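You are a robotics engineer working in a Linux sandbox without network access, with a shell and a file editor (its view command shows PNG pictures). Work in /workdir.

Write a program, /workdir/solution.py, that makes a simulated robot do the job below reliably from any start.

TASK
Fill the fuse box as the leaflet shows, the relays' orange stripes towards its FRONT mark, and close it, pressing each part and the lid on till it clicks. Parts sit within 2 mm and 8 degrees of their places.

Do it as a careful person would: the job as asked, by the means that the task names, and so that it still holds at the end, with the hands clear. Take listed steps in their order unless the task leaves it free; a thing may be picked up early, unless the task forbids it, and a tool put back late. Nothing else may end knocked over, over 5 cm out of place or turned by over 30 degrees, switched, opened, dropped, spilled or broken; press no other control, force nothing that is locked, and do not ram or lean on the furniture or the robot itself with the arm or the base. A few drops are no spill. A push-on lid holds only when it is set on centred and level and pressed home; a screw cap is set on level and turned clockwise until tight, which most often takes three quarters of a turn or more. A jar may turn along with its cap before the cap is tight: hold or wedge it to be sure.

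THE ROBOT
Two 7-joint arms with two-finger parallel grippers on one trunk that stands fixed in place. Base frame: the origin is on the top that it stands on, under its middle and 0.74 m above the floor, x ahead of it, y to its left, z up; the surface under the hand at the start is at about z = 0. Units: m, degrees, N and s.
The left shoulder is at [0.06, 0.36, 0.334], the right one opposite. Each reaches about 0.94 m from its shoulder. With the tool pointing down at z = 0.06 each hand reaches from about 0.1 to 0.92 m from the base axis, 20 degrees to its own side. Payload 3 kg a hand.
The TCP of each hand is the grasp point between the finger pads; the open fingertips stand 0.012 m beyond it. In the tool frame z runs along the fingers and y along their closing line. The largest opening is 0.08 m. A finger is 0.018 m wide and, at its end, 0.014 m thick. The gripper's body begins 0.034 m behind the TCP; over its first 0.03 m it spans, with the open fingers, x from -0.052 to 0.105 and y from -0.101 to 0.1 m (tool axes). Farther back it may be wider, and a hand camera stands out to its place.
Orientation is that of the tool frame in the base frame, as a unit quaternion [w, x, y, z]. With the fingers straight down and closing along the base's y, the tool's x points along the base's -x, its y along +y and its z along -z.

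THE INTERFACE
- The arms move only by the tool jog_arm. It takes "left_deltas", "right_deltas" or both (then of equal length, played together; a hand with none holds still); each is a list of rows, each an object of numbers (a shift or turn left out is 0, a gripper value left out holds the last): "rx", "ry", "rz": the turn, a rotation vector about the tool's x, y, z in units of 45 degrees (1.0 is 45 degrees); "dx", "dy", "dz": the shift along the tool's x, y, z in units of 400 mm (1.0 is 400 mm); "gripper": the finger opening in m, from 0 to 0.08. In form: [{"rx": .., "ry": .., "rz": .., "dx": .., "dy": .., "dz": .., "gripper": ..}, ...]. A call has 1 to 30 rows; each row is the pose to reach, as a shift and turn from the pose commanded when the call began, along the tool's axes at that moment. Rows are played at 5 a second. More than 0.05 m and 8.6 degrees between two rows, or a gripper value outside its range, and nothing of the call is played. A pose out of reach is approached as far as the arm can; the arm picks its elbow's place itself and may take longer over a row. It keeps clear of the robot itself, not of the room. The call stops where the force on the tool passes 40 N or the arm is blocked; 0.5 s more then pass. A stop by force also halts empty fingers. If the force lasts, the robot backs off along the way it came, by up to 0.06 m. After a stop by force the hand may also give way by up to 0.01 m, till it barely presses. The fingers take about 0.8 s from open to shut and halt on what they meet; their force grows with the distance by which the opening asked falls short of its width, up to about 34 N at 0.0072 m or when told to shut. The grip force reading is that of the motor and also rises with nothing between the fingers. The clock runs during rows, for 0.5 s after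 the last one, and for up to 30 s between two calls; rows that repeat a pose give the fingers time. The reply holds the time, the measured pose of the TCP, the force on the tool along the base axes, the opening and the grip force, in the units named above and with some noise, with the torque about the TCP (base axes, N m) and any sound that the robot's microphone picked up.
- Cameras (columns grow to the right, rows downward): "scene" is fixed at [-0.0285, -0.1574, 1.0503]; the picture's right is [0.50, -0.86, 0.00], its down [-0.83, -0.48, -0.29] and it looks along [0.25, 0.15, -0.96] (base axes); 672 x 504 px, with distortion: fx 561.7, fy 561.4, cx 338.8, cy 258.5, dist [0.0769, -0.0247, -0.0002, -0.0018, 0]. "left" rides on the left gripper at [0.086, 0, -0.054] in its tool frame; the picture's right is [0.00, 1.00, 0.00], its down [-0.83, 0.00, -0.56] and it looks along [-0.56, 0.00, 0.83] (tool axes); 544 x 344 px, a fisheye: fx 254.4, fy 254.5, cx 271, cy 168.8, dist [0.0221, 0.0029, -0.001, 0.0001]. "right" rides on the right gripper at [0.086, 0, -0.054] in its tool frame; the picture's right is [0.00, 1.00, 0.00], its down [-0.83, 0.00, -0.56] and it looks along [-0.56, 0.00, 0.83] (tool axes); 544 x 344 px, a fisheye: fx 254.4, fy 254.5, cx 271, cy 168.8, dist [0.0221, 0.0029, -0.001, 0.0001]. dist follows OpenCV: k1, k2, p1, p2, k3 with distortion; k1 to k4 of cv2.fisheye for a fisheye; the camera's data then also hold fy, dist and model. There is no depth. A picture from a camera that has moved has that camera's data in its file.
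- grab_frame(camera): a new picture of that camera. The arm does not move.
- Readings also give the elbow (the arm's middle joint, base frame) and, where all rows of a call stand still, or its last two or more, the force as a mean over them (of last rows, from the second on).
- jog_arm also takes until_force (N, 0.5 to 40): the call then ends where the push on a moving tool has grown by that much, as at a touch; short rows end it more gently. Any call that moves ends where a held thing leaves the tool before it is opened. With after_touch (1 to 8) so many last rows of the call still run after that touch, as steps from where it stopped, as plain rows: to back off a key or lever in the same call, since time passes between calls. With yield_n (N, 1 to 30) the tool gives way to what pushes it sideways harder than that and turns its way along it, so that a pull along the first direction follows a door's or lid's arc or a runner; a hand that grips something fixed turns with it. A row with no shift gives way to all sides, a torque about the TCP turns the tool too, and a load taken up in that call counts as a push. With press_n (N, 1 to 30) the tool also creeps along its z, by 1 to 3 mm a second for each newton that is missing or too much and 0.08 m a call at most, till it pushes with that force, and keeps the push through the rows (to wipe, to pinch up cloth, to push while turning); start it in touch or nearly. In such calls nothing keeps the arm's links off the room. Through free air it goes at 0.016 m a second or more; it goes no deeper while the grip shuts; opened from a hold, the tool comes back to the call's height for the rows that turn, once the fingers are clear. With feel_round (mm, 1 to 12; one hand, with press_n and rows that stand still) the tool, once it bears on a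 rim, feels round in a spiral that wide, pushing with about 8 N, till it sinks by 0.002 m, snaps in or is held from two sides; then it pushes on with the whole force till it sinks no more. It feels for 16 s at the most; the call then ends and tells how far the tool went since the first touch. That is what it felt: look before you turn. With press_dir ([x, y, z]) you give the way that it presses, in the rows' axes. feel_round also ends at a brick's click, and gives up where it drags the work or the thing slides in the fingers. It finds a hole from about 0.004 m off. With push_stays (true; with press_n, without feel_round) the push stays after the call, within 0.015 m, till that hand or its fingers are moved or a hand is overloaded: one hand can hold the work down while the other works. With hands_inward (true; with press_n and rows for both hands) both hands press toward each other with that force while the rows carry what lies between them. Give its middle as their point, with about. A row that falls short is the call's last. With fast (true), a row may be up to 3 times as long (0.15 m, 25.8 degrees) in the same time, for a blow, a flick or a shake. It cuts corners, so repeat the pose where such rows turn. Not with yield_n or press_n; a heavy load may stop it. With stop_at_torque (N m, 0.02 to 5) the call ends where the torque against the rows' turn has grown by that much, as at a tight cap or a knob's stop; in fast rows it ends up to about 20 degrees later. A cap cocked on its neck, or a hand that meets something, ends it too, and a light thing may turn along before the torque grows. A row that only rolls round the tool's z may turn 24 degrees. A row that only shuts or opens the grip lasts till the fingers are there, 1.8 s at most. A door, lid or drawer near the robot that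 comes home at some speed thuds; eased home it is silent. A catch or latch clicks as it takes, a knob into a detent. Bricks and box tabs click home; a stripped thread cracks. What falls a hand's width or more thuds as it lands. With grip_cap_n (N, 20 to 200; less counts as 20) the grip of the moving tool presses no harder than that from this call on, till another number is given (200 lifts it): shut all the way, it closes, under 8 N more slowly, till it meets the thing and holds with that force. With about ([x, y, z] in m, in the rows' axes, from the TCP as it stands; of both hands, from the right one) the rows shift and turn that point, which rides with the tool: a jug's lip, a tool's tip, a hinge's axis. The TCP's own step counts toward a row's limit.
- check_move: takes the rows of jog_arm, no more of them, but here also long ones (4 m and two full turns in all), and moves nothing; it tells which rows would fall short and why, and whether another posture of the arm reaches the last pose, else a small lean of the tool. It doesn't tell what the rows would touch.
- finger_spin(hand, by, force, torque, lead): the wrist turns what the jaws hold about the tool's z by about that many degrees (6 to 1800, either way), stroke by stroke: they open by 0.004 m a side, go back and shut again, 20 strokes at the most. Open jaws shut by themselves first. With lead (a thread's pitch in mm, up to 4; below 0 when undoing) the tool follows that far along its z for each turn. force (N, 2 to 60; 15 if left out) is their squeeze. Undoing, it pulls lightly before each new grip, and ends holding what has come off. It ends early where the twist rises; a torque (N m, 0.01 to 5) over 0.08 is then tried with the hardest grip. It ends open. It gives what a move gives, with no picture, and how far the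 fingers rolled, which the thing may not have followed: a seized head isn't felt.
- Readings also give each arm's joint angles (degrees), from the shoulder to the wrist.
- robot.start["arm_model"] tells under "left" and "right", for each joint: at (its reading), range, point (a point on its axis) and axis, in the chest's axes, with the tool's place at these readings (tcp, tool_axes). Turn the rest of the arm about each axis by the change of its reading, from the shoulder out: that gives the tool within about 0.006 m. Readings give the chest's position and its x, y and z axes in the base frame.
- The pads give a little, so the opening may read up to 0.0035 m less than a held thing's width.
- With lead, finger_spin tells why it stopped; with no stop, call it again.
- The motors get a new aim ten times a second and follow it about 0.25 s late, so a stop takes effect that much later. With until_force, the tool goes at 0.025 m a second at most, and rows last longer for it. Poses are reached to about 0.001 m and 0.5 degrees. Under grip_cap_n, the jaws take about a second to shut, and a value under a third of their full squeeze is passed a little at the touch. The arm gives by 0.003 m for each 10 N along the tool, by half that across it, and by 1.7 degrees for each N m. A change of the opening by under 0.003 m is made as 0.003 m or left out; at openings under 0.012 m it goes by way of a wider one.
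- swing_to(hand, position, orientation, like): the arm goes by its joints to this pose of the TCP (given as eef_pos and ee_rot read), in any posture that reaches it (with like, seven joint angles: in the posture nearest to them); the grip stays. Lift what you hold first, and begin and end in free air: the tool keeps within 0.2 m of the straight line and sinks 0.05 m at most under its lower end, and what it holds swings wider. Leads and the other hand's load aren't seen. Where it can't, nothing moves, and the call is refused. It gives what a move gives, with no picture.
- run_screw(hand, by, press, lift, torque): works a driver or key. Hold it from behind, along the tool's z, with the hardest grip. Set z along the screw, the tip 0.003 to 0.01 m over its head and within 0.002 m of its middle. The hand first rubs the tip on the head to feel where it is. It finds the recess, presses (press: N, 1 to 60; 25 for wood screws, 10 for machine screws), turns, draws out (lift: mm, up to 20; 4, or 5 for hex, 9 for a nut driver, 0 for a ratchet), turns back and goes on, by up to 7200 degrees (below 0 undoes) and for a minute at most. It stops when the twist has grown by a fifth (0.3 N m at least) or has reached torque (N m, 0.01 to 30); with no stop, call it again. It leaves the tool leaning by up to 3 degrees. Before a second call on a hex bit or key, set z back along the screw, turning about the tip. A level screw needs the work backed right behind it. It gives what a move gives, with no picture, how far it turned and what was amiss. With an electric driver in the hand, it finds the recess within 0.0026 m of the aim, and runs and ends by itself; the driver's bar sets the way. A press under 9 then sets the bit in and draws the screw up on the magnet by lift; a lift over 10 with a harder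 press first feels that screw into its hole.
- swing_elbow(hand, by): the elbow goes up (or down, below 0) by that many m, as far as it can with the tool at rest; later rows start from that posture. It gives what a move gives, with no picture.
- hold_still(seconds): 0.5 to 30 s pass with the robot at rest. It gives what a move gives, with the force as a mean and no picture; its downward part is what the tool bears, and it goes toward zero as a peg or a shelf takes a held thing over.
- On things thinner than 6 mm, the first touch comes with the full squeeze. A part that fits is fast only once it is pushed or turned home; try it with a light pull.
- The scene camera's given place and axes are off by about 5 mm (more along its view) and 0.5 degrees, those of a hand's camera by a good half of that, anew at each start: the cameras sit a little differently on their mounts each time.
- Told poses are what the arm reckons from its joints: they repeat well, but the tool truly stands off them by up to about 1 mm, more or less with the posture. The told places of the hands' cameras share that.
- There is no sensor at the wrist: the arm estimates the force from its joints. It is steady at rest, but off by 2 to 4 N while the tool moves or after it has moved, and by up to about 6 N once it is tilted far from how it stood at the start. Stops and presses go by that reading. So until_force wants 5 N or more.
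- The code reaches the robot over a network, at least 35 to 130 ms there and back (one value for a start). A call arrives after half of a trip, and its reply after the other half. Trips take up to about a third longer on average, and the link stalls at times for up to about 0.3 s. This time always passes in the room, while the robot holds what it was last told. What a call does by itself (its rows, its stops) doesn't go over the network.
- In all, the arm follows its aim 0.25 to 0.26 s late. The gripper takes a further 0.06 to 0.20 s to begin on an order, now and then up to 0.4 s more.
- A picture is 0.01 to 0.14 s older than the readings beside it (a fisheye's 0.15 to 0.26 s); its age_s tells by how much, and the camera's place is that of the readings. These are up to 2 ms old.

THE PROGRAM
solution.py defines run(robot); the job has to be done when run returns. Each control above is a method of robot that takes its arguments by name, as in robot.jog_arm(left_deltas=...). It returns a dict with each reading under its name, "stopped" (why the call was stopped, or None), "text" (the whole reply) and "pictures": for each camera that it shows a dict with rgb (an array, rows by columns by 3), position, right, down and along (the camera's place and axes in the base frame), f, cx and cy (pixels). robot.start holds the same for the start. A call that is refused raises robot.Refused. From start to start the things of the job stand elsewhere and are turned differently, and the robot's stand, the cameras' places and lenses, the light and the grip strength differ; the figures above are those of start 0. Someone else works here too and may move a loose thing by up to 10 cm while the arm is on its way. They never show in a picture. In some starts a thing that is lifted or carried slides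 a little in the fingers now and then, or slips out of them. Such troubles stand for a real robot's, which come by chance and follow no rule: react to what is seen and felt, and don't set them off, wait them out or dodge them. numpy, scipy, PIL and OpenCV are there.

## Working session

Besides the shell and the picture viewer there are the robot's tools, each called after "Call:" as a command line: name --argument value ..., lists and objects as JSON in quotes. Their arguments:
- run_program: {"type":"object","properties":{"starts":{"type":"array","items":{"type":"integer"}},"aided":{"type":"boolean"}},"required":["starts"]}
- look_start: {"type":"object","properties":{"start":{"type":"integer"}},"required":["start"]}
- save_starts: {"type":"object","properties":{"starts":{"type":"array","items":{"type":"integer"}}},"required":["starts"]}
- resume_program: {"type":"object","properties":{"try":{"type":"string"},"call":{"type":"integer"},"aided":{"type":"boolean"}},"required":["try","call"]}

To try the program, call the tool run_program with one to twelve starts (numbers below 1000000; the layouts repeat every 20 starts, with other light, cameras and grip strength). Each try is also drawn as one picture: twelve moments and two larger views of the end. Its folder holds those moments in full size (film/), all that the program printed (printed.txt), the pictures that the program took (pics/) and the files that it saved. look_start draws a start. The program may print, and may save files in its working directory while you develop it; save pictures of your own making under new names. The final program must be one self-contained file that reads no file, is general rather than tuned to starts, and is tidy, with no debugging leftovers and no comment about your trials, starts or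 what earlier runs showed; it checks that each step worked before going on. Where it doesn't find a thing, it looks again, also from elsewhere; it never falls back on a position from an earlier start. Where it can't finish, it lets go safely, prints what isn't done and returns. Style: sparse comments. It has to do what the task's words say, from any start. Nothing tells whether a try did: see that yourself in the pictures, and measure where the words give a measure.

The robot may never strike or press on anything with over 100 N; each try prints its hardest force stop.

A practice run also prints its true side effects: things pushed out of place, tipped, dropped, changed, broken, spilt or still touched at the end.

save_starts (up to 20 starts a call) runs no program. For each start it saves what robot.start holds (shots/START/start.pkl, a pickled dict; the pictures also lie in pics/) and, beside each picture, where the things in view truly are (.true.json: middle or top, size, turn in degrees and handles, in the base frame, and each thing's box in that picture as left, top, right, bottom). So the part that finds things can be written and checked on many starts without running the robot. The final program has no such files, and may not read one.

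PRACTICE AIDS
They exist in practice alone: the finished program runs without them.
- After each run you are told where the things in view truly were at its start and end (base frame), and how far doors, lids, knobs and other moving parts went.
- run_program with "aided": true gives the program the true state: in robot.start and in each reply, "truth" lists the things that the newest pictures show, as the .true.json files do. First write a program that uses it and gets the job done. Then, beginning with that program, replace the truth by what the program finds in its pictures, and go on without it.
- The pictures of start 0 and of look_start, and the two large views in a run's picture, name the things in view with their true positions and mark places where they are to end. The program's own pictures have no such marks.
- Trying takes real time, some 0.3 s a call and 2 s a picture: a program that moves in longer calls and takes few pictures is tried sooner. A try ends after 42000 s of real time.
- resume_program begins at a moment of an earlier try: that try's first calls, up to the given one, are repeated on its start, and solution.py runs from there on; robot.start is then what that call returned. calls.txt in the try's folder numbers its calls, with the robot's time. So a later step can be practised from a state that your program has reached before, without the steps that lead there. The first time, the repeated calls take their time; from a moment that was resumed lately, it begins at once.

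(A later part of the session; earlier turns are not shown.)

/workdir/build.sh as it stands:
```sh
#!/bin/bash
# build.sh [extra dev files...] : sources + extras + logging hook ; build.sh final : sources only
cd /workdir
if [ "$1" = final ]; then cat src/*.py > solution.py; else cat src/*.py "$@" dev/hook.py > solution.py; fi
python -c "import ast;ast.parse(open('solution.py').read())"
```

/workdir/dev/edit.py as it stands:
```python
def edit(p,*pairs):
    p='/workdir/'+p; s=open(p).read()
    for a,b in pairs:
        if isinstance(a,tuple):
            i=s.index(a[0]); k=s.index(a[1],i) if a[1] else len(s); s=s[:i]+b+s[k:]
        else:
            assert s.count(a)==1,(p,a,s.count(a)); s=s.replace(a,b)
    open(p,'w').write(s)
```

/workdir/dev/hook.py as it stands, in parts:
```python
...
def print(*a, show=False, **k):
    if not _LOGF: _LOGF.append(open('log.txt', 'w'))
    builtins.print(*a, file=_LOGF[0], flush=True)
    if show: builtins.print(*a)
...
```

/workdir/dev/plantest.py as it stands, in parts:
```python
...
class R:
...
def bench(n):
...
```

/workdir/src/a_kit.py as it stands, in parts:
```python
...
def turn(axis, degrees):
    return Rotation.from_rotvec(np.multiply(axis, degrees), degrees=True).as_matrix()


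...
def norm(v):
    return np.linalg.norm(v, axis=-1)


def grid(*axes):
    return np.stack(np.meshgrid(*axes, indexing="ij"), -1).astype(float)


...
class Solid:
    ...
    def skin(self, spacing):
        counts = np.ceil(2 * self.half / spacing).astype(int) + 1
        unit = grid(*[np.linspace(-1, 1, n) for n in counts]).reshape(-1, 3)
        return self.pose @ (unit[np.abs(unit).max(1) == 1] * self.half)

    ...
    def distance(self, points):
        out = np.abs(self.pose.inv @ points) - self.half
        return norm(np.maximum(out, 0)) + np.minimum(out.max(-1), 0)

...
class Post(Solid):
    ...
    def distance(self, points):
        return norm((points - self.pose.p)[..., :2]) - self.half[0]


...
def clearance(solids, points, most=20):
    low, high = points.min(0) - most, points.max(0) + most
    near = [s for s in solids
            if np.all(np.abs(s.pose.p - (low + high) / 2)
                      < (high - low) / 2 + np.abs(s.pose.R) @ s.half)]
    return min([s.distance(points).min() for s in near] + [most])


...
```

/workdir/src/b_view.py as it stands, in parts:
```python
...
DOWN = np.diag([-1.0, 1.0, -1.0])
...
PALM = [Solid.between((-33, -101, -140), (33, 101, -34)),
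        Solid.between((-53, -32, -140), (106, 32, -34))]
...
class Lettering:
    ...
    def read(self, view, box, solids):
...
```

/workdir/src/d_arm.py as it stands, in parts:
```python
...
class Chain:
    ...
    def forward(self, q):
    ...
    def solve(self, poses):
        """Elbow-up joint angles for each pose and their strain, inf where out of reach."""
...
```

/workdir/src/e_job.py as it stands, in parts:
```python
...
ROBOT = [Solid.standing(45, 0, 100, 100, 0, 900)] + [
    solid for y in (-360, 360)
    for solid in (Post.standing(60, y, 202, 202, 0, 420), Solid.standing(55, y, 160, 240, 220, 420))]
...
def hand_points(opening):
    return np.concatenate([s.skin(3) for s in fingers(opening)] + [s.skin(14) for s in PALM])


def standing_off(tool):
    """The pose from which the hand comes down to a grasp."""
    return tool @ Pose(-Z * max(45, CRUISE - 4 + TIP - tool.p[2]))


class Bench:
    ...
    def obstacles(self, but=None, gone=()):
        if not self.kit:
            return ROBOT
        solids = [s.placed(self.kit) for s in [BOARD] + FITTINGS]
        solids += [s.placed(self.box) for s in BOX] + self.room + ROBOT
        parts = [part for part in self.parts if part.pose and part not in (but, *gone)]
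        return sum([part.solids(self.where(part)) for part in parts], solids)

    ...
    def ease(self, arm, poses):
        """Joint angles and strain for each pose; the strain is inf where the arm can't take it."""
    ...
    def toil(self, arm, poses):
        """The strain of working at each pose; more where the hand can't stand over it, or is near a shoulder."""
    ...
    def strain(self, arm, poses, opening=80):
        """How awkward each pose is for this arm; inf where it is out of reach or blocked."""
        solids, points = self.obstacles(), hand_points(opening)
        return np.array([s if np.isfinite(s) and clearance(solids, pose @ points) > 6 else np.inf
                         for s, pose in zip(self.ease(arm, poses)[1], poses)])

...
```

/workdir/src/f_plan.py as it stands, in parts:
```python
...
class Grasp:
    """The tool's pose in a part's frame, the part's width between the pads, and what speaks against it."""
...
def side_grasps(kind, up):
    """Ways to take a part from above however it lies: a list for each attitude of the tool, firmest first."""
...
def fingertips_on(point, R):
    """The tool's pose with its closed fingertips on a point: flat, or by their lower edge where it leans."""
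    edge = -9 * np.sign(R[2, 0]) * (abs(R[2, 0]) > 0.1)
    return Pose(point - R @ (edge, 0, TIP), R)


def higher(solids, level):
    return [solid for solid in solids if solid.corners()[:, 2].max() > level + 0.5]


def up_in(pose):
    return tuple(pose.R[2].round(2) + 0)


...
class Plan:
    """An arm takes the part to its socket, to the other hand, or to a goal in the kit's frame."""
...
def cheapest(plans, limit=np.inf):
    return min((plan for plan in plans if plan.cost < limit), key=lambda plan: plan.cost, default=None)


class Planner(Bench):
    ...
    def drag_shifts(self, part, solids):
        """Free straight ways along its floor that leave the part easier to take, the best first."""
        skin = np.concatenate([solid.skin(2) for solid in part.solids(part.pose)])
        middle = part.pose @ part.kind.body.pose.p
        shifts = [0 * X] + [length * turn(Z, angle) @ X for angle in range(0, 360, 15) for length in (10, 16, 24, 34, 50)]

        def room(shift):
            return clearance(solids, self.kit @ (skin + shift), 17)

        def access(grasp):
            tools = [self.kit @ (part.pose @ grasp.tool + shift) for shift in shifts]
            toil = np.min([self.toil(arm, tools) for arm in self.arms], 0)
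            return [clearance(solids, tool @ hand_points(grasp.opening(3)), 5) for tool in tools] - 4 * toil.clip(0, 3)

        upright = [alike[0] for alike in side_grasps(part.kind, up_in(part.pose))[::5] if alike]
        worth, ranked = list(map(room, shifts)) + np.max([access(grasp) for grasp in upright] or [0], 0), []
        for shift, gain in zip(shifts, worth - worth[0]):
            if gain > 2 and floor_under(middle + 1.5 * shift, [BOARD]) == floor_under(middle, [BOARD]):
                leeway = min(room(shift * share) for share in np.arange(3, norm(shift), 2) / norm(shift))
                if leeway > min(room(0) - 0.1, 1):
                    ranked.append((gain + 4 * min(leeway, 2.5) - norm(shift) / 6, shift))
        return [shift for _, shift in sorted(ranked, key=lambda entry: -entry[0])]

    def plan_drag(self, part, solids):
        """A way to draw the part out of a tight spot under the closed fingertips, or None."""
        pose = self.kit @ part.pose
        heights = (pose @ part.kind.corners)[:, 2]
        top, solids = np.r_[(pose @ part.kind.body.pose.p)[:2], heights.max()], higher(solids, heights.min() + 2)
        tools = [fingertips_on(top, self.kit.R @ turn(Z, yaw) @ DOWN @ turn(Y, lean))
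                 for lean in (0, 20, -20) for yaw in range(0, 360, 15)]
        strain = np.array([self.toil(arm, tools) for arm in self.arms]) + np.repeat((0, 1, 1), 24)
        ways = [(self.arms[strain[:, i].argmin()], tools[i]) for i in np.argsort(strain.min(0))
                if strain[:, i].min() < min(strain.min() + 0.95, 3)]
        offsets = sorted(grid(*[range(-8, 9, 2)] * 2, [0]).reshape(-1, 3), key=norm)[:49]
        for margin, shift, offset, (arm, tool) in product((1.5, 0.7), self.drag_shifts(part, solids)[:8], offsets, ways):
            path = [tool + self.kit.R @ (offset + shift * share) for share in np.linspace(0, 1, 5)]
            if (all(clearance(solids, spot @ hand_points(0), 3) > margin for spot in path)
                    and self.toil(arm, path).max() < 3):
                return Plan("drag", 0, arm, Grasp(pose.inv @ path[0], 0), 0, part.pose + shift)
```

```bash
cd /workdir; cat > dev/e1.py <<'EOF'
exec(open('/workdir/dev/edit.py').read())
edit('src/f_plan.py',
 ('''        upright = [alike[0] for alike in side_grasps(part.kind, up_in(part.pose))[::5] if alike]
        worth, ranked = list(map(room, shifts)) + np.max([access(grasp) for grasp in upright] or [0], 0), []
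''','''        grasps = [alike[0] for alike in side_grasps(part.kind, up_in(part.pose)) if alike]
        worth, ranked = list(map(room, shifts)) + np.max([access(grasp) for grasp in grasps] or [0], 0), []
'''),
 ('''        strain = np.array([self.toil(arm, tools) for arm in self.arms]) + np.repeat((0, 1, 1), 24)
        ways = [(self.arms[strain[:, i].argmin()], tools[i]) for i in np.argsort(strain.min(0))
                if strain[:, i].min() < min(strain.min() + 0.95, 3)]
''','''        strain = np.array([self.toil(arm, tools) for arm in self.arms]) + np.repeat((0, 1.5, 1.5), 24)
        ways = [(self.arms[strain[:, i].argmin()], tools[i]) for i in np.argsort(strain.min(0))
                if strain[:, i].min() < strain.min() + 1.45]
'''))
EOF
python dev/e1.py; (time python dev/plantest.py 19 > /tmp/a.txt 2>&1) 2>&1 | grep real & python dev/plantest.py 8; wait; cat /tmp/a.txt
```

```text
8 FAIL no way to take the blue blade fuse
8 r0.9 r0.9 r0.9 r0.9 r1.0 l1.0 r1.0 l1.0 l1.0 l1.0 l1.0 l1.7 l1.3 l1.1 l1.0 l1.3 l1.0 l1.0 l0.8
real	0m58.228s
19 red blade fu drag 0.0 l op12/0 gc0.00 yaw-165 tilt20 tip5.0 [16.  0.  0.] 13s
19 blue blade f drag 0.0 l op12/0 gc0.00 yaw179 tilt0 tip17.0 [14. -8.  0.] 18s
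19 red blade fu aside 7.2 l op27/19 gc1.43 yaw34 tilt15 tip0.8 [175. 160.  15.] 6s
19 red blade fu pass 3.6 r op27/19 gc1.27 yaw-25 tilt0 tip12.8 w5 1s
19 blue blade f aside 6.4 l op27/19 gc0.73 yaw-31 tilt0 tip12.8 [200. 235.  14.] 8s
19 blue blade f pass 3.8 r op27/19 gc1.27 yaw-1 tilt0 tip12.8 w5 1s
19 r0.9 l0.9 r1.1 l0.9 l1.3 l0.9 l1.0 l1.0 l1.0 l1.0 l1.1 l1.0 l1.0 l1.0 l1.2 l1.0 l1.6 l0.8
```

```bash
cd /workdir; cat > dev/x.py <<'EOF'
__name__='x'
exec(open('/workdir/dev/plantest.py').read())
b=bench(8)
self=b
for p in b.parts:
    if p.pose.R[2,2]<0.9: print(p.name,p.pose.p,(b.kit@p.pose@p.kind.body.pose.p),p.pose.R.round(2).tolist())
for part in [p for p in b.parts if p.pose.R[2,2]<0.9]:
    solids=b.obstacles(but=part)
    pose = self.kit @ part.pose
    heights = (pose @ part.kind.corners)[:, 2]
    top, solids = np.r_[(pose @ part.kind.body.pose.p)[:2], heights.max()], higher(solids, heights.min() + 2)
    tools = [fingertips_on(top, self.kit.R @ turn(Z, yaw) @ DOWN @ turn(Y, lean)) for lean in (0, 20, -20) for yaw in range(0, 360, 15)]
    strain = np.array([self.toil(arm, tools) for arm in self.arms])
    print(strain.round(1))
    sh=b.drag_shifts(part,solids)[:8]; print(np.round(sh))
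    offsets = sorted(grid(*[range(-8, 9, 2)] * 2, [0]).reshape(-1, 3), key=norm)[:49]
    for shift in sh[:4]:
      out=[]
      for i,tool in enumerate(tools):
        best=max((min(clearance(solids, (tool + self.kit.R @ (offset + shift * share)) @ hand_points(0), 3) for share in (0,0.5,1)),tuple(offset[:2])) for offset in offsets[::2])
        if best[0]>0.5: out.append((i//24,i%24*15,round(best[0],1),best[1]))
      print(shift.round(),out)
EOF
python dev/x.py
```

```text
blue blade fuse [ -26.68 -241.28   14.5 ] [ 235.14 -252.08   14.5 ] [[0.15, 0.0, -0.99], [0.99, -0.0, 0.15], [-0.0, -1.0, -0.0]]
[[inf inf inf inf inf inf inf inf inf inf inf inf inf inf inf inf inf inf inf inf inf inf inf inf inf inf inf inf inf inf inf inf inf inf inf inf inf inf inf inf inf inf inf inf inf inf inf inf inf
  inf inf inf inf inf inf inf inf inf inf inf inf inf inf inf inf inf inf inf inf inf inf inf]
 [inf inf inf inf inf inf inf inf inf inf 1.  0.6 0.  0.  0.  0.2 0.8 inf inf inf inf inf 1.  inf 0.4 0.4 0.2 0.4 0.5 0.5 0.6 inf inf inf inf inf inf inf inf inf inf inf inf inf 0.9 0.8 0.5 0.1 inf
  inf inf inf inf inf inf inf 0.9 0.8 0.5 0.  0.  0.  0.  0.  0.  0.  0.6 inf inf inf inf inf]]
[[ 24.   0.   0.]
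 [ 34.   0.   0.]
 [ 16.   0.   0.]
 [-34.   0.   0.]]
[24.  0.  0.] [(0, 90, np.float64(1.8), (np.float64(8.0), np.float64(0.0))), (0, 270, np.float64(1.8), (np.float64(8.0), np.float64(0.0))), (1, 75, np.float64(1.9), (np.float64(6.0), np.float64(4.0))), (1, 90, np.float64(2.9), (np.float64(4.0), np.float64(6.0))), (1, 105, np.float64(1.4), (np.float64(4.0), np.float64(6.0))), (1, 135, np.float64(0.7), (np.float64(4.0), np.float64(6.0))), (1, 240, np.float64(0.8), (np.float64(0.0), np.float64(-4.0))), (1, 285, np.float64(0.9), (np.float64(8.0), np.float64(0.0))), (1, 300, np.float64(0.8), (np.float64(8.0), np.float64(0.0))), (2, 105, np.float64(0.9), (np.float64(8.0), np.float64(0.0))), (2, 120, np.float64(0.8), (np.float64(8.0), np.float64(0.0))), (2, 270, np.float64(2.9), (np.float64(4.0), np.float64(6.0))), (2, 285, np.float64(1.4), (np.float64(-2.0), np.float64(6.0))), (2, 315, np.float64(0.7), (np.float64(4.0), np.float64(6.0)))]
[34.  0.  0.] [(0, 90, np.float64(1.8), (np.float64(8.0), np.float64(0.0))), (0, 270, np.float64(1.8), (np.float64(8.0), np.float64(0.0))), (1, 75, np.float64(1.9), (np.float64(6.0), np.float64(4.0))), (1, 90, np.float64(2.9), (np.float64(4.0), np.float64(6.0))), (1, 105, np.float64(1.4), (np.float64(4.0), np.float64(6.0))), (1, 135, np.float64(0.7), (np.float64(4.0), np.float64(6.0))), (1, 240, np.float64(0.8), (np.float64(0.0), np.float64(-4.0))), (1, 285, np.float64(0.8), (np.float64(6.0), np.float64(0.0))), (1, 300, np.float64(0.8), (np.float64(8.0), np.float64(0.0))), (2, 105, np.float64(0.8), (np.float64(6.0), np.float64(0.0))), (2, 120, np.float64(0.8), (np.float64(8.0), np.float64(0.0))), (2, 270, np.float64(2.9), (np.float64(4.0), np.float64(6.0))), (2, 315, np.float64(0.7), (np.float64(4.0), np.float64(6.0)))]
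[16.  0.  0.] [(0, 90, np.float64(1.8), (np.float64(8.0), np.float64(0.0))), (0, 270, np.float64(1.8), (np.float64(8.0), np.float64(0.0))), (1, 75, np.float64(1.9), (np.float64(6.0), np.float64(4.0))), (1, 90, np.float64(2.9), (np.float64(4.0), np.float64(6.0))), (1, 105, np.float64(1.4), (np.float64(4.0), np.float64(6.0))), (1, 135, np.float64(0.7), (np.float64(4.0), np.float64(6.0))), (1, 240, np.float64(0.8), (np.float64(0.0), np.float64(-4.0))), (1, 285, np.float64(0.9), (np.float64(8.0), np.float64(0.0))), (1, 300, np.float64(0.8), (np.float64(8.0), np.float64(0.0))), (2, 105, np.float64(0.9), (np.float64(8.0), np.float64(0.0))), (2, 120, np.float64(0.8), (np.float64(8.0), np.float64(0.0))), (2, 270, np.float64(2.9), (np.float64(4.0), np.float64(6.0))), (2, 285, np.float64(1.4), (np.float64(4.0), np.float64(6.0))), (2, 315, np.float64(0.7), (np.float64(4.0), np.float64(6.0)))]
[-34.   0.   0.] [(2, 255, np.float64(0.6), (np.float64(2.0), np.float64(6.0)))]
```

```bash
cd /workdir; ls runs | tr '\n' ' '; for r in runs/*start308 runs/*start328 runs/*start348; do echo == $r; grep -n -A14 "PLAN.*drag" $r/log.txt | cut -c1-170 | head -24; done; grep -n "PALM\|WRIST\|^TIP\|def fingers" -A3 src/b_view.py | head -50
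```

```text
003_start17 004_start0 006_start0 007_start8 008_start0 009_start0 010_start0 011_start0 012_start19 013_start100 013_start101 013_start102 013_start103 013_start104 013_start105 013_start106 013_start107 013_start108 013_start109 014_start102 014_start110 014_start111 014_start112 014_start113 014_start114 014_start115 014_start116 014_start117 014_start118 014_start119 015_start118 016_start16 017_start104 017_start105 018_start105 019_start105 020_start103 020_start104 020_start114 021_start114 022_start102 023_start202 023_start205 023_start209 024_start202 024_start205 024_start209 025_start302 025_start315 025_start317 026_start302 027_start308 027_start322 027_start335 028_start308 029_start308 030_start303 030_start328 030_start342 031_start320 031_start348 031_start362 032_start329 032_start336 032_start338 033_start327 033_start358 033_start370 034_start321 034_start331 034_start332 034_start390 035_start390 036_start390 037_start332 038_start332 039_start339 039_start344 039_start346 039_start353 040_start339 041_start339 == runs/027_start308
655:PLAN blue blade fuse drag right 0.0
656-  606 1051s l jog30 p[536.5 358.4 429.8] r[ 0.1  0.1 -0.2] F[ 0 -1 -2] w80.1 J[-29 -17  26 121   8  75  -6]  
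657-  608 1057s r jog26 p[298.2  76.8  89.2] r[  0.   -0.2 148.3] F[ 3 -2 -2] w0.0 J[ 53  18   8 138  -6  25 -83]  
658-  609 1058s r jog2 p[299.1  76.9  84.9] r[  0.   -0.2 148.3] F[ 3 -1 -2] w0.0 J[ 53  18   8 138  -6  24 -83]  
659-  610 view 102
660-  611 1060s r jog6 p[345.5  48.2  84.8] r[  0.   -0.2 148.3] F[ 1 -4  0] w0.0 J[ 48  18   7 138  -5  24 -90]  
661-  612 1062s r jog2 p[345.5  48.3  62. ] r[  0.   -0.2 148.2] F[ 2 -2 -1] w0.0 J[ 50  22   4 137  -5  21 -90]  
662-  613 view 103
663-measure blue blade fuse flat q0.81 rough [-0.9 -0.7 -0. ] [ 0.   0.  -2.9] fine [ 0.1 -0.3 -0. ] [-0.  -0.  -0.7]
664-  614 1064s r jog2 p[345.7  47.6  36. ] r[  0.   -0.2 147.8] F[ 2 -1  1] w0.0 J[ 50  26   4 136  -6  18 -89]  
665-  615 1066s r jog7 p[346.   48.1  29.4] r[  0.   -0.2 147.7] F[ 2 -2  0] w0.0 J[ 50  27   4 136  -6  17 -89] stopped in row 7 (right hand): the force on the tool chan
666-  616 1069s r jog12 p[359.8  42.8  29.6] r[  0.   -0.2 147.2] F[ 0 -2  7] w0.0 J[ 49  27   4 135  -6  18 -90]  
667-  617 1070s r jog2 p[360.1  41.9  46.8] r[  0.   -0.2 147.2] F[ 3 -3  0] w0.0 J[ 48  25   4 136  -6  20 -90]  
668-CHECK 34 search blue blade fuse call 617
669-  618 1072s r jog6 p[359.7  41.9  87.9] r[  0.   -0.2 147.2] F[ 2 -2  1] w0.0 J[ 47  18   6 137  -4  25 -91]  
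== runs/028_start308
== runs/029_start308
== runs/030_start328
== runs/031_start348
6:TIP, WRIST = 12.9, -215
7-CAMERA = Pose((86, 0, -54.6), turn(Y, -34.24) @ turn(Z, 90))
8:PALM = [Solid.between((-33, -101, -140), (33, 101, -34)),
9-        Solid.between((-53, -32, -140), (106, 32, -34))]
10-
11-
12:def fingers(opening):
13-    inner = opening / 2
14-    return [Solid.between((-width, side * (inner + near), low), (width, side * (inner + far), high))
15-            for side in (-1, 1)
--
34:        self.hand = [s.placed(tool, "grey") for s in fingers(self.opening) + PALM[:1]]
35-
36-    @property
37-    def all_pixels(self):
```

```bash
cd /workdir; for r in runs/027_start308 runs/030_start328 runs/031_start348; do echo == $r; grep -n "PLAN.*blue blade\|RESULT blue\|RESULT lid\|SETBACK\|^find blue" $r/log.txt | cut -c1-170 | head -24; done; cat > dev/x.py <<'EOF'
__name__='x'
exec(open('/workdir/dev/plantest.py').read())
b=bench(8)
self=b
print(b.kit.p)
for part in [p for p in b.parts if p.pose.R[2,2]<0.9]:
    pose = self.kit @ part.pose
    heights = (pose @ part.kind.corners)[:, 2]
    top= np.r_[(pose @ part.kind.body.pose.p)[:2], heights.max()]
    arm=b.arms[1]
    for lean in (0,20,-20):
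      for yaw in (90,255,270,285):
        for dx in (8,32):
          t=fingertips_on(top+dx*X, self.kit.R @ turn(Z, yaw) @ DOWN @ turn(Y, lean))
          q,s=arm.chain.solve([t]); p,R,j,_=arm.chain.forward(q)
          palm = np.concatenate([solid.skin(35) for solid in PALM])
          print(lean,yaw,dx,'strain',s,'ease',b.ease(arm,[t,t+80*Z])[1],'past',norm((j[0,5]-b.arms[0].chain.points[0])[:2]).round(),'room',[round(s.distance(standing_off(t)@palm).min()) for s in ROBOT],np.degrees(q[0]).round())
EOF
python dev/x.py
```

```text
== runs/027_start308
62:find blue blade fuse 12 [2046, 766] (array([ -26.23, -241.3 ,   14.5 ]), array([-0.99,  0.16, -0.  ]), array([0.16, 0.99, 0.  ]))
194:RESULT blue micro relay right f2.0 t-0.4* e-0.4 HOME
265:RESULT blue micro relay left f2.4 t0.1* e0.1 HOME
400:RESULT blue cartridge fuse left f0.1 t-0.1* e-0.1 HOME
470:PLAN blue blade fuse fit left 1.2
479:SETBACK the blue blade fuse is not where it was seen
499:find blue blade fuse 4 [1216] (array([  57.7 , -228.14,   31.  ]), array([-0., -0.,  1.]), array([-0.71,  0.71,  0.  ]))
501:PLAN blue blade fuse fit left 1.2
515:SETBACK the left hand fell short
522:SETBACK a part slipped out of the fingers
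546:find blue blade fuse 4 [] None
588:find blue blade fuse 4 [1870] (array([  76.63, -238.35,   14.5 ]), array([ 0.9 , -0.43, -0.  ]), array([0.43, 0.9 , 0.  ]))
590:PLAN blue blade fuse aside left 6.8
601:SETBACK the fingers met something beside the blue blade fuse
621:PLAN blue blade fuse aside left 6.8
633:SETBACK the fingers met something beside the blue blade fuse
655:PLAN blue blade fuse drag right 0.0
681:PLAN blue blade fuse aside left 5.3
693:SETBACK the fingers met something beside the blue blade fuse
712:PLAN blue blade fuse aside left 5.3
723:SETBACK the fingers met something beside the blue blade fuse
745:PLAN blue blade fuse aside left 5.8
756:SETBACK the fingers met something beside the blue blade fuse
776:PLAN blue blade fuse aside left 5.8
== runs/030_start328
62:find blue blade fuse 12 [2320, 759] (array([ -26.02, -241.54,   14.5 ]), array([-0.99,  0.15,  0.  ]), array([0.15, 0.99, 0.  ]))
195:RESULT blue micro relay right f3.4 t-0.6* e-0.6 HOME
260:RESULT blue micro relay left f0.0 t-0.1* e-0.1 HOME
394:RESULT blue cartridge fuse left f-0.2 t-0.3* e-0.3 HOME
463:PLAN blue blade fuse fit left 1.2
472:SETBACK the blue blade fuse is not where it was seen
489:find blue blade fuse 4 [1253] (array([  57.88, -228.39,   34.24]), array([-0.03,  0.04,  1.  ]), array([-0.71,  0.7 , -0.05]))
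491:PLAN blue blade fuse fit left 1.2
510:SETBACK a part slipped out of the fingers
527:find blue blade fuse 4 [1278] (array([  60.42, -229.34,   35.49]), array([ 0.05, -0.04,  1.  ]), array([-0.71,  0.7 ,  0.07]))
529:PLAN blue blade fuse fit right 1.6
548:SETBACK a part slipped out of the fingers
568:find blue blade fuse 4 [1339] (array([  59.02, -227.6 ,   25.42]), array([ 0.11,  0.  , -0.99]), array([-0.7 ,  0.71, -0.07]))
570:PLAN blue blade fuse pass left 2.0
616:SETBACK the fingers did not close on the blue blade fuse
636:find blue blade fuse 4 [1104] (array([173.15, 234.6 ,  12.  ]), array([-0., -0., -1.]), array([ 0.51,  0.86, -0.  ]))
638:PLAN blue blade fuse pass left 1.9
663:SETBACK the blue blade fuse is not where it was seen
669:SETBACK the left hand was stopped on its way
674:SETBACK the left hand was stopped on its way
679:SETBACK the left hand was stopped on its way
684:SETBACK the left hand was stopped on its way
689:SETBACK the left hand was stopped on its way
== runs/031_start348
69:find blue blade fuse 12 [2315, 648] (array([ -24.5 , -241.07,   14.5 ]), array([-0.99,  0.16, -0.  ]), array([0.16, 0.99, 0.  ]))
140:SETBACK no room for the right hand
176:SETBACK no room for the right hand
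287:RESULT blue micro relay right f4.1 t-0.1* e-0.1 HOME
359:RESULT blue micro relay left f4.1 t0.0* e0.0 HOME
503:RESULT blue cartridge fuse left f4.1 t-0.2* e-0.2 HOME
576:PLAN blue blade fuse fit left 1.3
585:SETBACK the blue blade fuse is not where it was seen
602:find blue blade fuse 4 [1053] (array([  58.99, -227.75,   34.16]), array([-0.02,  0.04,  1.  ]), array([-0.72,  0.7 , -0.04]))
604:PLAN blue blade fuse fit left 1.2
675:RESULT blue blade fuse left f3.8 t0.1* e0.1 HOME
858:PLAN blue blade fuse aside left 6.0
859:SETBACK no room for the left hand
884:PLAN blue blade fuse aside left 6.1
885:SETBACK no room for the left hand
909:PLAN blue blade fuse aside left 6.4
920:SETBACK the fingers met something beside the blue blade fuse
951:PLAN blue blade fuse aside left 6.6
952:SETBACK no room for the left hand
977:PLAN blue blade fuse aside left 6.9
989:SETBACK the fingers met something beside the blue blade fuse
1023:PLAN blue blade fuse aside left 7.0
1034:SETBACK the fingers met something beside the blue blade fuse
1060:PLAN blue blade fuse aside left 7.0
[255.47  -9.86   0.  ]
0 90 8 strain [0.17] ease [0.17 0.24] past 260.0 room [176, 10, 7, 478, 446] [  62.   43.   11.  105.  -14.   34. -188.]
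0 90 32 strain [0.21] ease [0.21 0.29] past 274.0 room [184, 29, 31, 485, 450] [  60.   44.   12.  103.  -15.   35. -189.]
0 255 8 strain [0.] ease [0. 0.] past 249.0 room [156, 27, 2, 432, 395] [ 73.  42.   0. 105.  -0.  33. -32.]
0 255 32 strain [0.] ease [0. 0.] past 262.0 room [166, 43, 26, 440, 402] [ 71.  43.   0. 103.  -0.  34. -34.]
0 270 8 strain [0.] ease [0. 0.] past 249.0 room [151, 10, 7, 427, 394] [ 73.  42.   0. 105.   0.  33. -17.]
0 270 32 strain [0.] ease [0. 0.] past 262.0 room [170, 29, 31, 435, 399] [ 71.  43.   0. 103.   0.  34. -19.]
0 285 8 strain [0.] ease [0. 0.] past 249.0 room [140, 6, 2, 432, 397] [ 73.  42.   0. 105.   0.  33.  -2.]
0 285 32 strain [0.] ease [0. 0.] past 262.0 room [157, 27, 26, 438, 404] [ 71.  43.   0. 103.   0.  34.  -4.]
20 90 8 strain [0.1] ease [0.1 0.2] past 314.0 room [119, 30, 20, 422, 389] [  54.   43.   16.  116.  -24.    5. -182.]
20 90 32 strain [0.12] ease [0.12 0.25] past 327.0 room [130, 46, 36, 429, 394] [  50.   44.   18.  114.  -26.    7. -184.]
20 255 8 strain [0.] ease [0. 0.] past 197.0 room [179, -25, 3, 458, 429] [ 77.  49.  -2.  89. -10.  61. -23.]
20 255 32 strain [0.] ease [0. 0.] past 214.0 room [187, -5, 20, 466, 435] [ 75.  50.  -2.  87. -10.  61. -25.]
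20 270 8 strain [0.] ease [0. 0.] past 205.0 room [173, -17, 7, 458, 431] [ 75.  50.  -1.  86.  -5.  63. -12.]
20 270 32 strain [0.] ease [0. 0.] past 222.0 room [190, 6, 31, 465, 436] [ 73.  51.  -1.  84.  -6.  64. -14.]
20 285 8 strain [0.] ease [0. 0.] past 216.0 room [170, 3, 19, 464, 435] [74. 50. -0. 86. -0. 64. -1.]
20 285 32 strain [0.] ease [0. 0.] past 233.0 room [185, 26, 43, 470, 441] [72. 51. -0. 83. -1. 65. -3.]
-20 90 8 strain [0.17] ease [0.17 0.21] past 210.0 room [202, -17, 7, 506, 482] [  69.   50.    7.   86.  -12.   64. -188.]
-20 90 32 strain [0.21] ease [0.21 0.24] past 228.0 room [209, 6, 31, 512, 487] [  67.   51.    8.   84.  -13.   65. -190.]
-20 255 8 strain [0.02] ease [0.02 0.  ] past 274.0 room [114, 53, 44, 387, 351] [ 63.  41.  11. 115.  24.   9. -57.]
-20 255 32 strain [0.01] ease [0.01 0.  ] past 284.0 room [131, 67, 57, 397, 360] [ 62.  42.  11. 113.  24.  11. -59.]
-20 270 8 strain [0.04] ease [0.04 0.  ] past 282.0 room [119, 30, 20, 374, 342] [ 66.  41.   8. 117.  12.   4. -30.]
-20 270 32 strain [0.03] ease [0.03 0.  ] past 290.0 room [130, 46, 36, 382, 348] [ 64.  41.   9. 115.  14.   5. -34.]
-20 285 8 strain [0.05] ease [0.05 0.  ] past 287.0 room [93, 15, 3, 376, 345] [ 73.  40.   1. 117.   1.   2.  -3.]
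-20 285 32 strain [0.04] ease [0.04 0.  ] past 295.0 room [113, 34, 27, 383, 351] [ 70.  41.   2. 116.   2.   3.  -7.]
```

```bash
cd /workdir; cat > dev/e1.py <<'EOF'
exec(open('/workdir/dev/edit.py').read())
edit('src/f_plan.py',
 (('''        tools = [fingertips_on(top, self.kit.R @ turn(Z, yaw)''', None),
 '''        offsets = sorted(grid(*[range(-8, 9, 2)] * 2, [0]).reshape(-1, 3), key=norm)[:49]

        def ways(shift, margin):
            for lean, yaw in product((0, 20, -20), range(0, 360, 15)):
                tool = fingertips_on(top, self.kit.R @ turn(Z, yaw) @ DOWN @ turn(Y, lean))
                for offset in offsets:
                    path = [tool + self.kit.R @ (offset + shift * share) for share in np.linspace(0, 1, 5)]
                    if all(clearance(solids, spot @ hand_points(0), 3) > margin for spot in path):
                        cost, grasp = abs(lean) / 25 + norm(offset) / 6, Grasp(pose.inv @ path[0], 0)
                        yield from (Plan("drag", cost + self.toil(arm, path).max(), arm, grasp, 0, part.pose + shift)
                                    for arm in self.arms)
                        break

        choices = product((1.5, 0.7), self.drag_shifts(part, solids)[:6])
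        return next(filter(None, (cheapest(ways(shift, margin), 5) for margin, shift in choices)), None)
'''))
EOF
python dev/e1.py; (time python dev/plantest.py 19 > /tmp/a.txt 2>&1) 2>&1 | grep real & python dev/plantest.py 8; wait; cat /tmp/a.txt
```

```text
8 blue blade f drag 1.9 l op12/0 gc0.00 yaw75 tilt20 tip17.0 [24.  0.  0.] 28s
8 blue blade f pass 4.4 l op27/19 gc1.27 yaw171 tilt0 tip12.8 w5 0s
8 r0.9 r0.9 r0.9 r0.9 r1.0 l1.0 r1.0 l1.0 l1.0 l1.0 l1.0 l1.7 l1.3 l1.1 l1.0 l1.3 l1.0 l1.0 l0.8
real	1m16.005s
19 red blade fu drag 2.2 l op12/0 gc0.00 yaw29 tilt20 tip5.0 [15. -4.  0.] 17s
19 blue blade f drag 0.0 l op12/0 gc0.00 yaw179 tilt0 tip17.0 [14. -8.  0.] 33s
19 red blade fu aside 7.3 l op27/19 gc1.43 yaw34 tilt15 tip0.8 [175. 160.  15.] 6s
19 red blade fu pass 3.6 r op27/19 gc1.27 yaw-25 tilt0 tip12.8 w5 1s
19 blue blade f aside 6.4 l op27/19 gc0.73 yaw-31 tilt0 tip12.8 [200. 235.  14.] 8s
19 blue blade f pass 3.8 r op27/19 gc1.27 yaw-1 tilt0 tip12.8 w5 1s
19 r0.9 l0.9 r1.1 l0.9 l1.3 l0.9 l1.0 l1.0 l1.0 l1.0 l1.1 l1.0 l1.0 l1.0 l1.2 l1.0 l1.6 l0.8
```

```bash
cd /workdir; ./build.sh
```

```text
(no output)
```

Call:
run_program --starts '[359,368,382,380]' --aided true

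```text
start 359: the program ran to its end; ended at 1924 s after 1067 calls; force stops 3, the hardest at 42 N; side effects: none; picture: runs/042_start359/film.png
truly, at the start (base frame, m): black cube relay middle [0.297, 0.125, 0.031], turned -90.0 degrees; grey cube relay middle [0.367, 0.125, 0.031], turned -90.0 degrees; black cube relay middle [0.227, 0.125, 0.031], turned -90.0 degrees; blue micro relay middle [0.367, 0.058, 0.031], turned -90.0 degrees; white micro relay middle [0.227, 0.058, 0.031], turned -90.0 degrees; blue micro relay middle [0.297, 0.058, 0.031], turned -90.0 degrees; green cartridge fuse middle [0.432, -0.292, 0.023], turned -90.0 degrees; pink cartridge fuse middle [0.382, -0.27, 0.023], turned -90.0 degrees; yellow cartridge fuse middle [0.432, -0.338, 0.023], turned -90.0 degrees; blue cartridge fuse middle [0.382, -0.36, 0.023], turned -90.0 degrees; red cartridge fuse middle [0.382, -0.315, 0.023], turned -90.0 degrees; red blade fuse middle [0.302, -0.298, 0.023], turned -90.0 degrees; blue blade fuse middle [0.25, -0.344, 0.015], turned 150.0 degrees; orange blade fuse middle [0.302, -0.37, 0.023], turned -90.0 degrees; yellow blade fuse middle [0.227, -0.262, 0.023], turned -90.0 degrees; red blade fuse middle [0.23, -0.418, 0.003], turned 115.0 degrees
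truly, at the end (base frame, m): black cube relay middle [0.298, -0.113, 0.045], turned -90.0 degrees; grey cube relay middle [0.298, -0.069, 0.045], turned -90.0 degrees; black cube relay middle [0.298, -0.025, 0.045], turned -90.0 degrees; blue micro relay middle [0.298, -0.205, 0.045], turned -90.0 degrees; white micro relay middle [0.298, -0.177, 0.045], turned -90.0 degrees; blue micro relay middle [0.298, -0.149, 0.045], turned -90.0 degrees; green cartridge fuse middle [0.257, -0.025, 0.052], turned -90.0 degrees; pink cartridge fuse middle [0.257, -0.068, 0.052], turned -90.0 degrees; yellow cartridge fuse middle [0.257, -0.111, 0.052], turned -90.0 degrees; blue cartridge fuse middle [0.257, -0.154, 0.052], turned -90.0 degrees; red cartridge fuse middle [0.257, -0.197, 0.052], turned -90.0 degrees; red blade fuse middle [0.219, -0.017, 0.049], turned -90.0 degrees; blue blade fuse middle [0.219, -0.206, 0.049], turned 90.0 degrees; orange blade fuse middle [0.218, -0.071, 0.049], turned -90.0 degrees; yellow blade fuse middle [0.219, -0.098, 0.049], turned -90.0 degrees; red blade fuse middle [0.218, -0.125, 0.049], turned 90.0 degrees
SETBACK a part slipped out of the fingers
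SETBACK the grey cube relay is not where it was seen
LID [] [ 256.31 -110.69   -0.  ]
real 2226 cpu 201 views 153

start 368: the program ran to its end; ended at 1396 s after 808 calls; force stops 1, the hardest at 43 N; side effects: none; picture: runs/042_start368/film.png
truly, at the start (base frame, m): black cube relay middle [0.297, 0.225, 0.031], turned -90.0 degrees; grey cube relay middle [0.367, 0.225, 0.031], turned -90.0 degrees; black cube relay middle [0.227, 0.225, 0.031], turned -90.0 degrees; blue micro relay middle [0.367, 0.158, 0.031], turned -90.0 degrees; white micro relay middle [0.227, 0.158, 0.031], turned -90.0 degrees; blue micro relay middle [0.297, 0.158, 0.031], turned -90.0 degrees; green cartridge fuse middle [0.432, -0.192, 0.023], turned -90.0 degrees; pink cartridge fuse middle [0.382, -0.17, 0.023], turned -90.0 degrees; yellow cartridge fuse middle [0.432, -0.238, 0.023], turned -90.0 degrees; blue cartridge fuse middle [0.382, -0.26, 0.023], turned -90.0 degrees; red cartridge fuse middle [0.382, -0.215, 0.023], turned -90.0 degrees; red blade fuse middle [0.302, -0.198, 0.023], turned -90.0 degrees; blue blade fuse middle [0.239, -0.253, 0.015], turned -8.0 degrees; orange blade fuse middle [0.302, -0.27, 0.023], turned -90.0 degrees; yellow blade fuse middle [0.227, -0.162, 0.023], turned -90.0 degrees; red blade fuse middle [0.227, -0.27, 0.023], turned -90.0 degrees
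truly, at the end (base frame, m): black cube relay middle [0.295, -0.009, 0.045], turned -90.0 degrees; grey cube relay middle [0.296, 0.035, 0.045], turned -90.0 degrees; black cube relay middle [0.296, 0.079, 0.045], turned -90.0 degrees; white micro relay middle [0.295, -0.073, 0.045], turned -90.0 degrees; blue micro relay middle [0.295, -0.045, 0.045], turned -90.0 degrees; green cartridge fuse middle [0.255, 0.079, 0.052], turned -90.0 degrees; pink cartridge fuse middle [0.255, 0.036, 0.052], turned -90.0 degrees; yellow cartridge fuse middle [0.254, -0.007, 0.052], turned -90.0 degrees; red blade fuse middle [0.217, 0.087, 0.049], turned -90.0 degrees; orange blade fuse middle [0.217, 0.033, 0.049], turned -90.0 degrees; yellow blade fuse middle [0.217, 0.006, 0.049], turned -90.0 degrees; red blade fuse middle [0.217, -0.021, 0.049], turned -90.0 degrees; green blade fuse middle [0.217, -0.048, 0.049], turned -90.0 degrees; brown blade fuse middle [0.217, -0.075, 0.049], turned -90.0 degrees; blue blade fuse middle [0.216, 0.06, 0.049], turned 90.0 degrees; clear fuse box lid middle [0.253, -0.007, 0.064], turned -90.0 degrees
SETBACK the blue blade fuse is not where it was seen
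LID [] [254.46  -6.91   0.  ]
real 1908 cpu 93 views 100

start 382: the program ran to its end; ended at 2012 s after 1090 calls; force stops 1, the hardest at 40 N; side effects: none; picture: runs/042_start382/film.png
truly, at the start (base frame, m): black cube relay middle [0.247, 0.275, 0.031], turned -90.0 degrees; grey cube relay middle [0.317, 0.275, 0.031], turned -90.0 degrees; black cube relay middle [0.177, 0.275, 0.031], turned -90.0 degrees; blue micro relay middle [0.317, 0.208, 0.031], turned -90.0 degrees; white micro relay middle [0.177, 0.208, 0.031], turned -90.0 degrees; blue micro relay middle [0.247, 0.208, 0.031], turned -90.0 degrees; green cartridge fuse middle [0.382, -0.142, 0.023], turned -90.0 degrees; pink cartridge fuse middle [0.313, -0.109, 0.018], turned -3.0 degrees; yellow cartridge fuse middle [0.382, -0.188, 0.023], turned -90.0 degrees; blue cartridge fuse middle [0.332, -0.21, 0.023], turned -90.0 degrees; red cartridge fuse middle [0.332, -0.165, 0.023], turned -90.0 degrees; red blade fuse middle [0.271, -0.132, 0.015], turned 136.0 degrees; blue blade fuse middle [0.177, -0.184, 0.023], turned -90.0 degrees; orange blade fuse middle [0.252, -0.22, 0.023], turned -90.0 degrees; yellow blade fuse middle [0.177, -0.112, 0.023], turned -90.0 degrees; red blade fuse middle [0.177, -0.22, 0.023], turned -90.0 degrees
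truly, at the end (base frame, m): black cube relay middle [0.248, 0.126, 0.045], turned -90.0 degrees; grey cube relay middle [0.248, 0.082, 0.045], turned -90.0 degrees; black cube relay middle [0.247, 0.038, 0.045], turned -90.0 degrees; blue micro relay middle [0.247, -0.054, 0.045], turned -90.0 degrees; white micro relay middle [0.247, -0.026, 0.045], turned -90.0 degrees; blue micro relay middle [0.247, 0.002, 0.045], turned -90.0 degrees; green cartridge fuse middle [0.207, 0.127, 0.052], turned -90.0 degrees; pink cartridge fuse middle [0.207, 0.084, 0.052], turned 90.0 degrees; yellow cartridge fuse middle [0.206, 0.04, 0.052], turned 90.0 degrees; blue cartridge fuse middle [0.206, -0.003, 0.052], turned -90.0 degrees; red cartridge fuse middle [0.206, -0.046, 0.052], turned 90.0 degrees; red blade fuse middle [0.168, 0.027, 0.049], turned 90.0 degrees; blue blade fuse middle [0.168, -0.054, 0.049], turned -90.0 degrees; orange blade fuse middle [0.168, 0.081, 0.049], turned -90.0 degrees; yellow blade fuse middle [0.169, 0.054, 0.049], turned -90.0 degrees; red blade fuse middle [0.169, 0.135, 0.049], turned -90.0 degrees
SETBACK the black cube relay is not where it was seen
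SETBACK the fingers did not close on the black cube relay
SETBACK no free way for the right hand
SETBACK no free way for the right hand
SETBACK no free way for the right hand
SETBACK no free way for the right hand
SETBACK a part slipped out of the fingers
SETBACK the box is not where it was
SETBACK a part slipped out of the fingers
real 2341 cpu 211 views 140

start 380: the program ran to its end; ended at 1409 s after 809 calls; force stops 0; side effects: none; picture: runs/042_start380/film.png
truly, at the start (base frame, m): black cube relay middle [0.297, 0.225, 0.031], turned -90.0 degrees; grey cube relay middle [0.367, 0.225, 0.031], turned -90.0 degrees; black cube relay middle [0.227, 0.225, 0.031], turned -90.0 degrees; blue micro relay middle [0.367, 0.158, 0.031], turned -90.0 degrees; white micro relay middle [0.227, 0.158, 0.031], turned -90.0 degrees; blue micro relay middle [0.297, 0.158, 0.031], turned -90.0 degrees; green cartridge fuse middle [0.414, -0.212, 0.018], turned -162.0 degrees; pink cartridge fuse middle [0.382, -0.17, 0.023], turned -90.0 degrees; yellow cartridge fuse middle [0.432, -0.238, 0.023], turned -90.0 degrees; blue cartridge fuse middle [0.382, -0.26, 0.023], turned -90.0 degrees; red cartridge fuse middle [0.396, -0.234, 0.018], turned -63.0 degrees; red blade fuse middle [0.302, -0.198, 0.023], turned -90.0 degrees; blue blade fuse middle [0.227, -0.234, 0.023], turned -90.0 degrees; orange blade fuse middle [0.302, -0.27, 0.023], turned -90.0 degrees; yellow blade fuse middle [0.227, -0.162, 0.023], turned -90.0 degrees; red blade fuse middle [0.227, -0.27, 0.023], turned -90.0 degrees
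truly, at the end (base frame, m): grey cube relay middle [0.297, 0.031, 0.045], turned -90.0 degrees; black cube relay middle [0.297, 0.075, 0.045], turned -90.0 degrees; blue micro relay middle [0.297, -0.105, 0.045], turned -90.0 degrees; green cartridge fuse middle [0.256, 0.076, 0.052], turned 90.0 degrees; pink cartridge fuse middle [0.256, 0.032, 0.052], turned -89.0 degrees; red blade fuse middle [0.218, 0.084, 0.049], turned 90.0 degrees; blue blade fuse middle [0.218, 0.057, 0.049], turned -90.0 degrees; orange blade fuse middle [0.218, 0.03, 0.049], turned -90.0 degrees; brown blade fuse middle [0.218, -0.078, 0.049], turned -90.0 degrees; blue blade fuse middle [0.218, -0.105, 0.049], turned 90.0 degrees; clear fuse box lid middle [0.255, -0.011, 0.064], turned -90.0 degrees; fuse box middle [0.255, -0.011, 0.031], turned -90.0 degrees; green work board middle [0.327, -0.01, 0.012], turned -90.0 degrees; fuse box leaflet middle [0.592, -0.01, 0.133], turned -90.0 degrees
LID [] [255.91 -10.75  -0.  ]
real 1995 cpu 177 views 100
```

```bash
cd /workdir; for s in 359 368 382 380; do echo == $s; grep "RESULT\|SETBACK" runs/042_start$s/log.txt | cut -c1-110 | grep -v "^RESULT .* f[-0-9.]* t[-0-9.]*\* e[-0-9.]* HOME" ; grep "RESULT lid\|RESULT .*lid" runs/042_start$s/log.txt; done; ls runs/042_start382
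```

```text
== 359
SETBACK a part slipped out of the fingers
SETBACK the grey cube relay is not where it was seen
RESULT red blade fuse left f5.5 t2.1 t2.1 t0.3* e0.3 HOME
RESULT blue blade fuse left f3.8 t1.6 t-0.2* e-0.2 HOME
RESULT yellow blade fuse left f3.4 t2.2 t1.9 t0.2* e0.2 HOME
RESULT red blade fuse left f3.9 t2.3 t2.2 t0.2* e0.2 HOME
RESULT green blade fuse left f3.4 t1.6 t-0.1* e-0.1 HOME
RESULT brown blade fuse left f3.3 t2.2 t0.2* e0.2 HOME
RESULT black lid left f0.1 t0.0* e0.0 HOME
== 368
SETBACK the blue blade fuse is not where it was seen
RESULT blue blade fuse left f5.7 t2.2 t0.1* e0.1 HOME
RESULT orange blade fuse left f5.6 t5.3 t2.3 t0.2* e0.2 HOME
RESULT green blade fuse left f5.5 t2.2 t2.0 t0.1* e0.1 HOME
RESULT brown blade fuse left f5.7 t2.0 t0.0* e0.0 HOME
RESULT blue blade fuse right f5.6 t3.4 t-0.3* e-0.3 HOME
RESULT black lid left f0.4 t0.3* e0.3 HOME
== 382
SETBACK the black cube relay is not where it was seen
SETBACK the fingers did not close on the black cube relay
SETBACK no free way for the right hand
SETBACK no free way for the right hand
SETBACK no free way for the right hand
SETBACK no free way for the right hand
SETBACK a part slipped out of the fingers
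SETBACK the box is not where it was
SETBACK a part slipped out of the fingers
RESULT green blade fuse left f5.9 t2.1 t2.2 t0.4* e0.4 HOME
RESULT black lid right f1.5 t0.4* e0.4 HOME
== 380
RESULT yellow blade fuse left f5.5 t2.1 t2.3 t0.5* e0.5 HOME
RESULT red blade fuse left f3.6 t2.4 t0.4* e0.4 HOME
RESULT brown blade fuse left f3.9 t2.6 t0.2* e0.2 HOME
RESULT black lid right f0.4 t0.4* e0.4 HOME
calls.txt
film
film.png
log.pkl
log.txt
pics
printed.txt
solution.py
```

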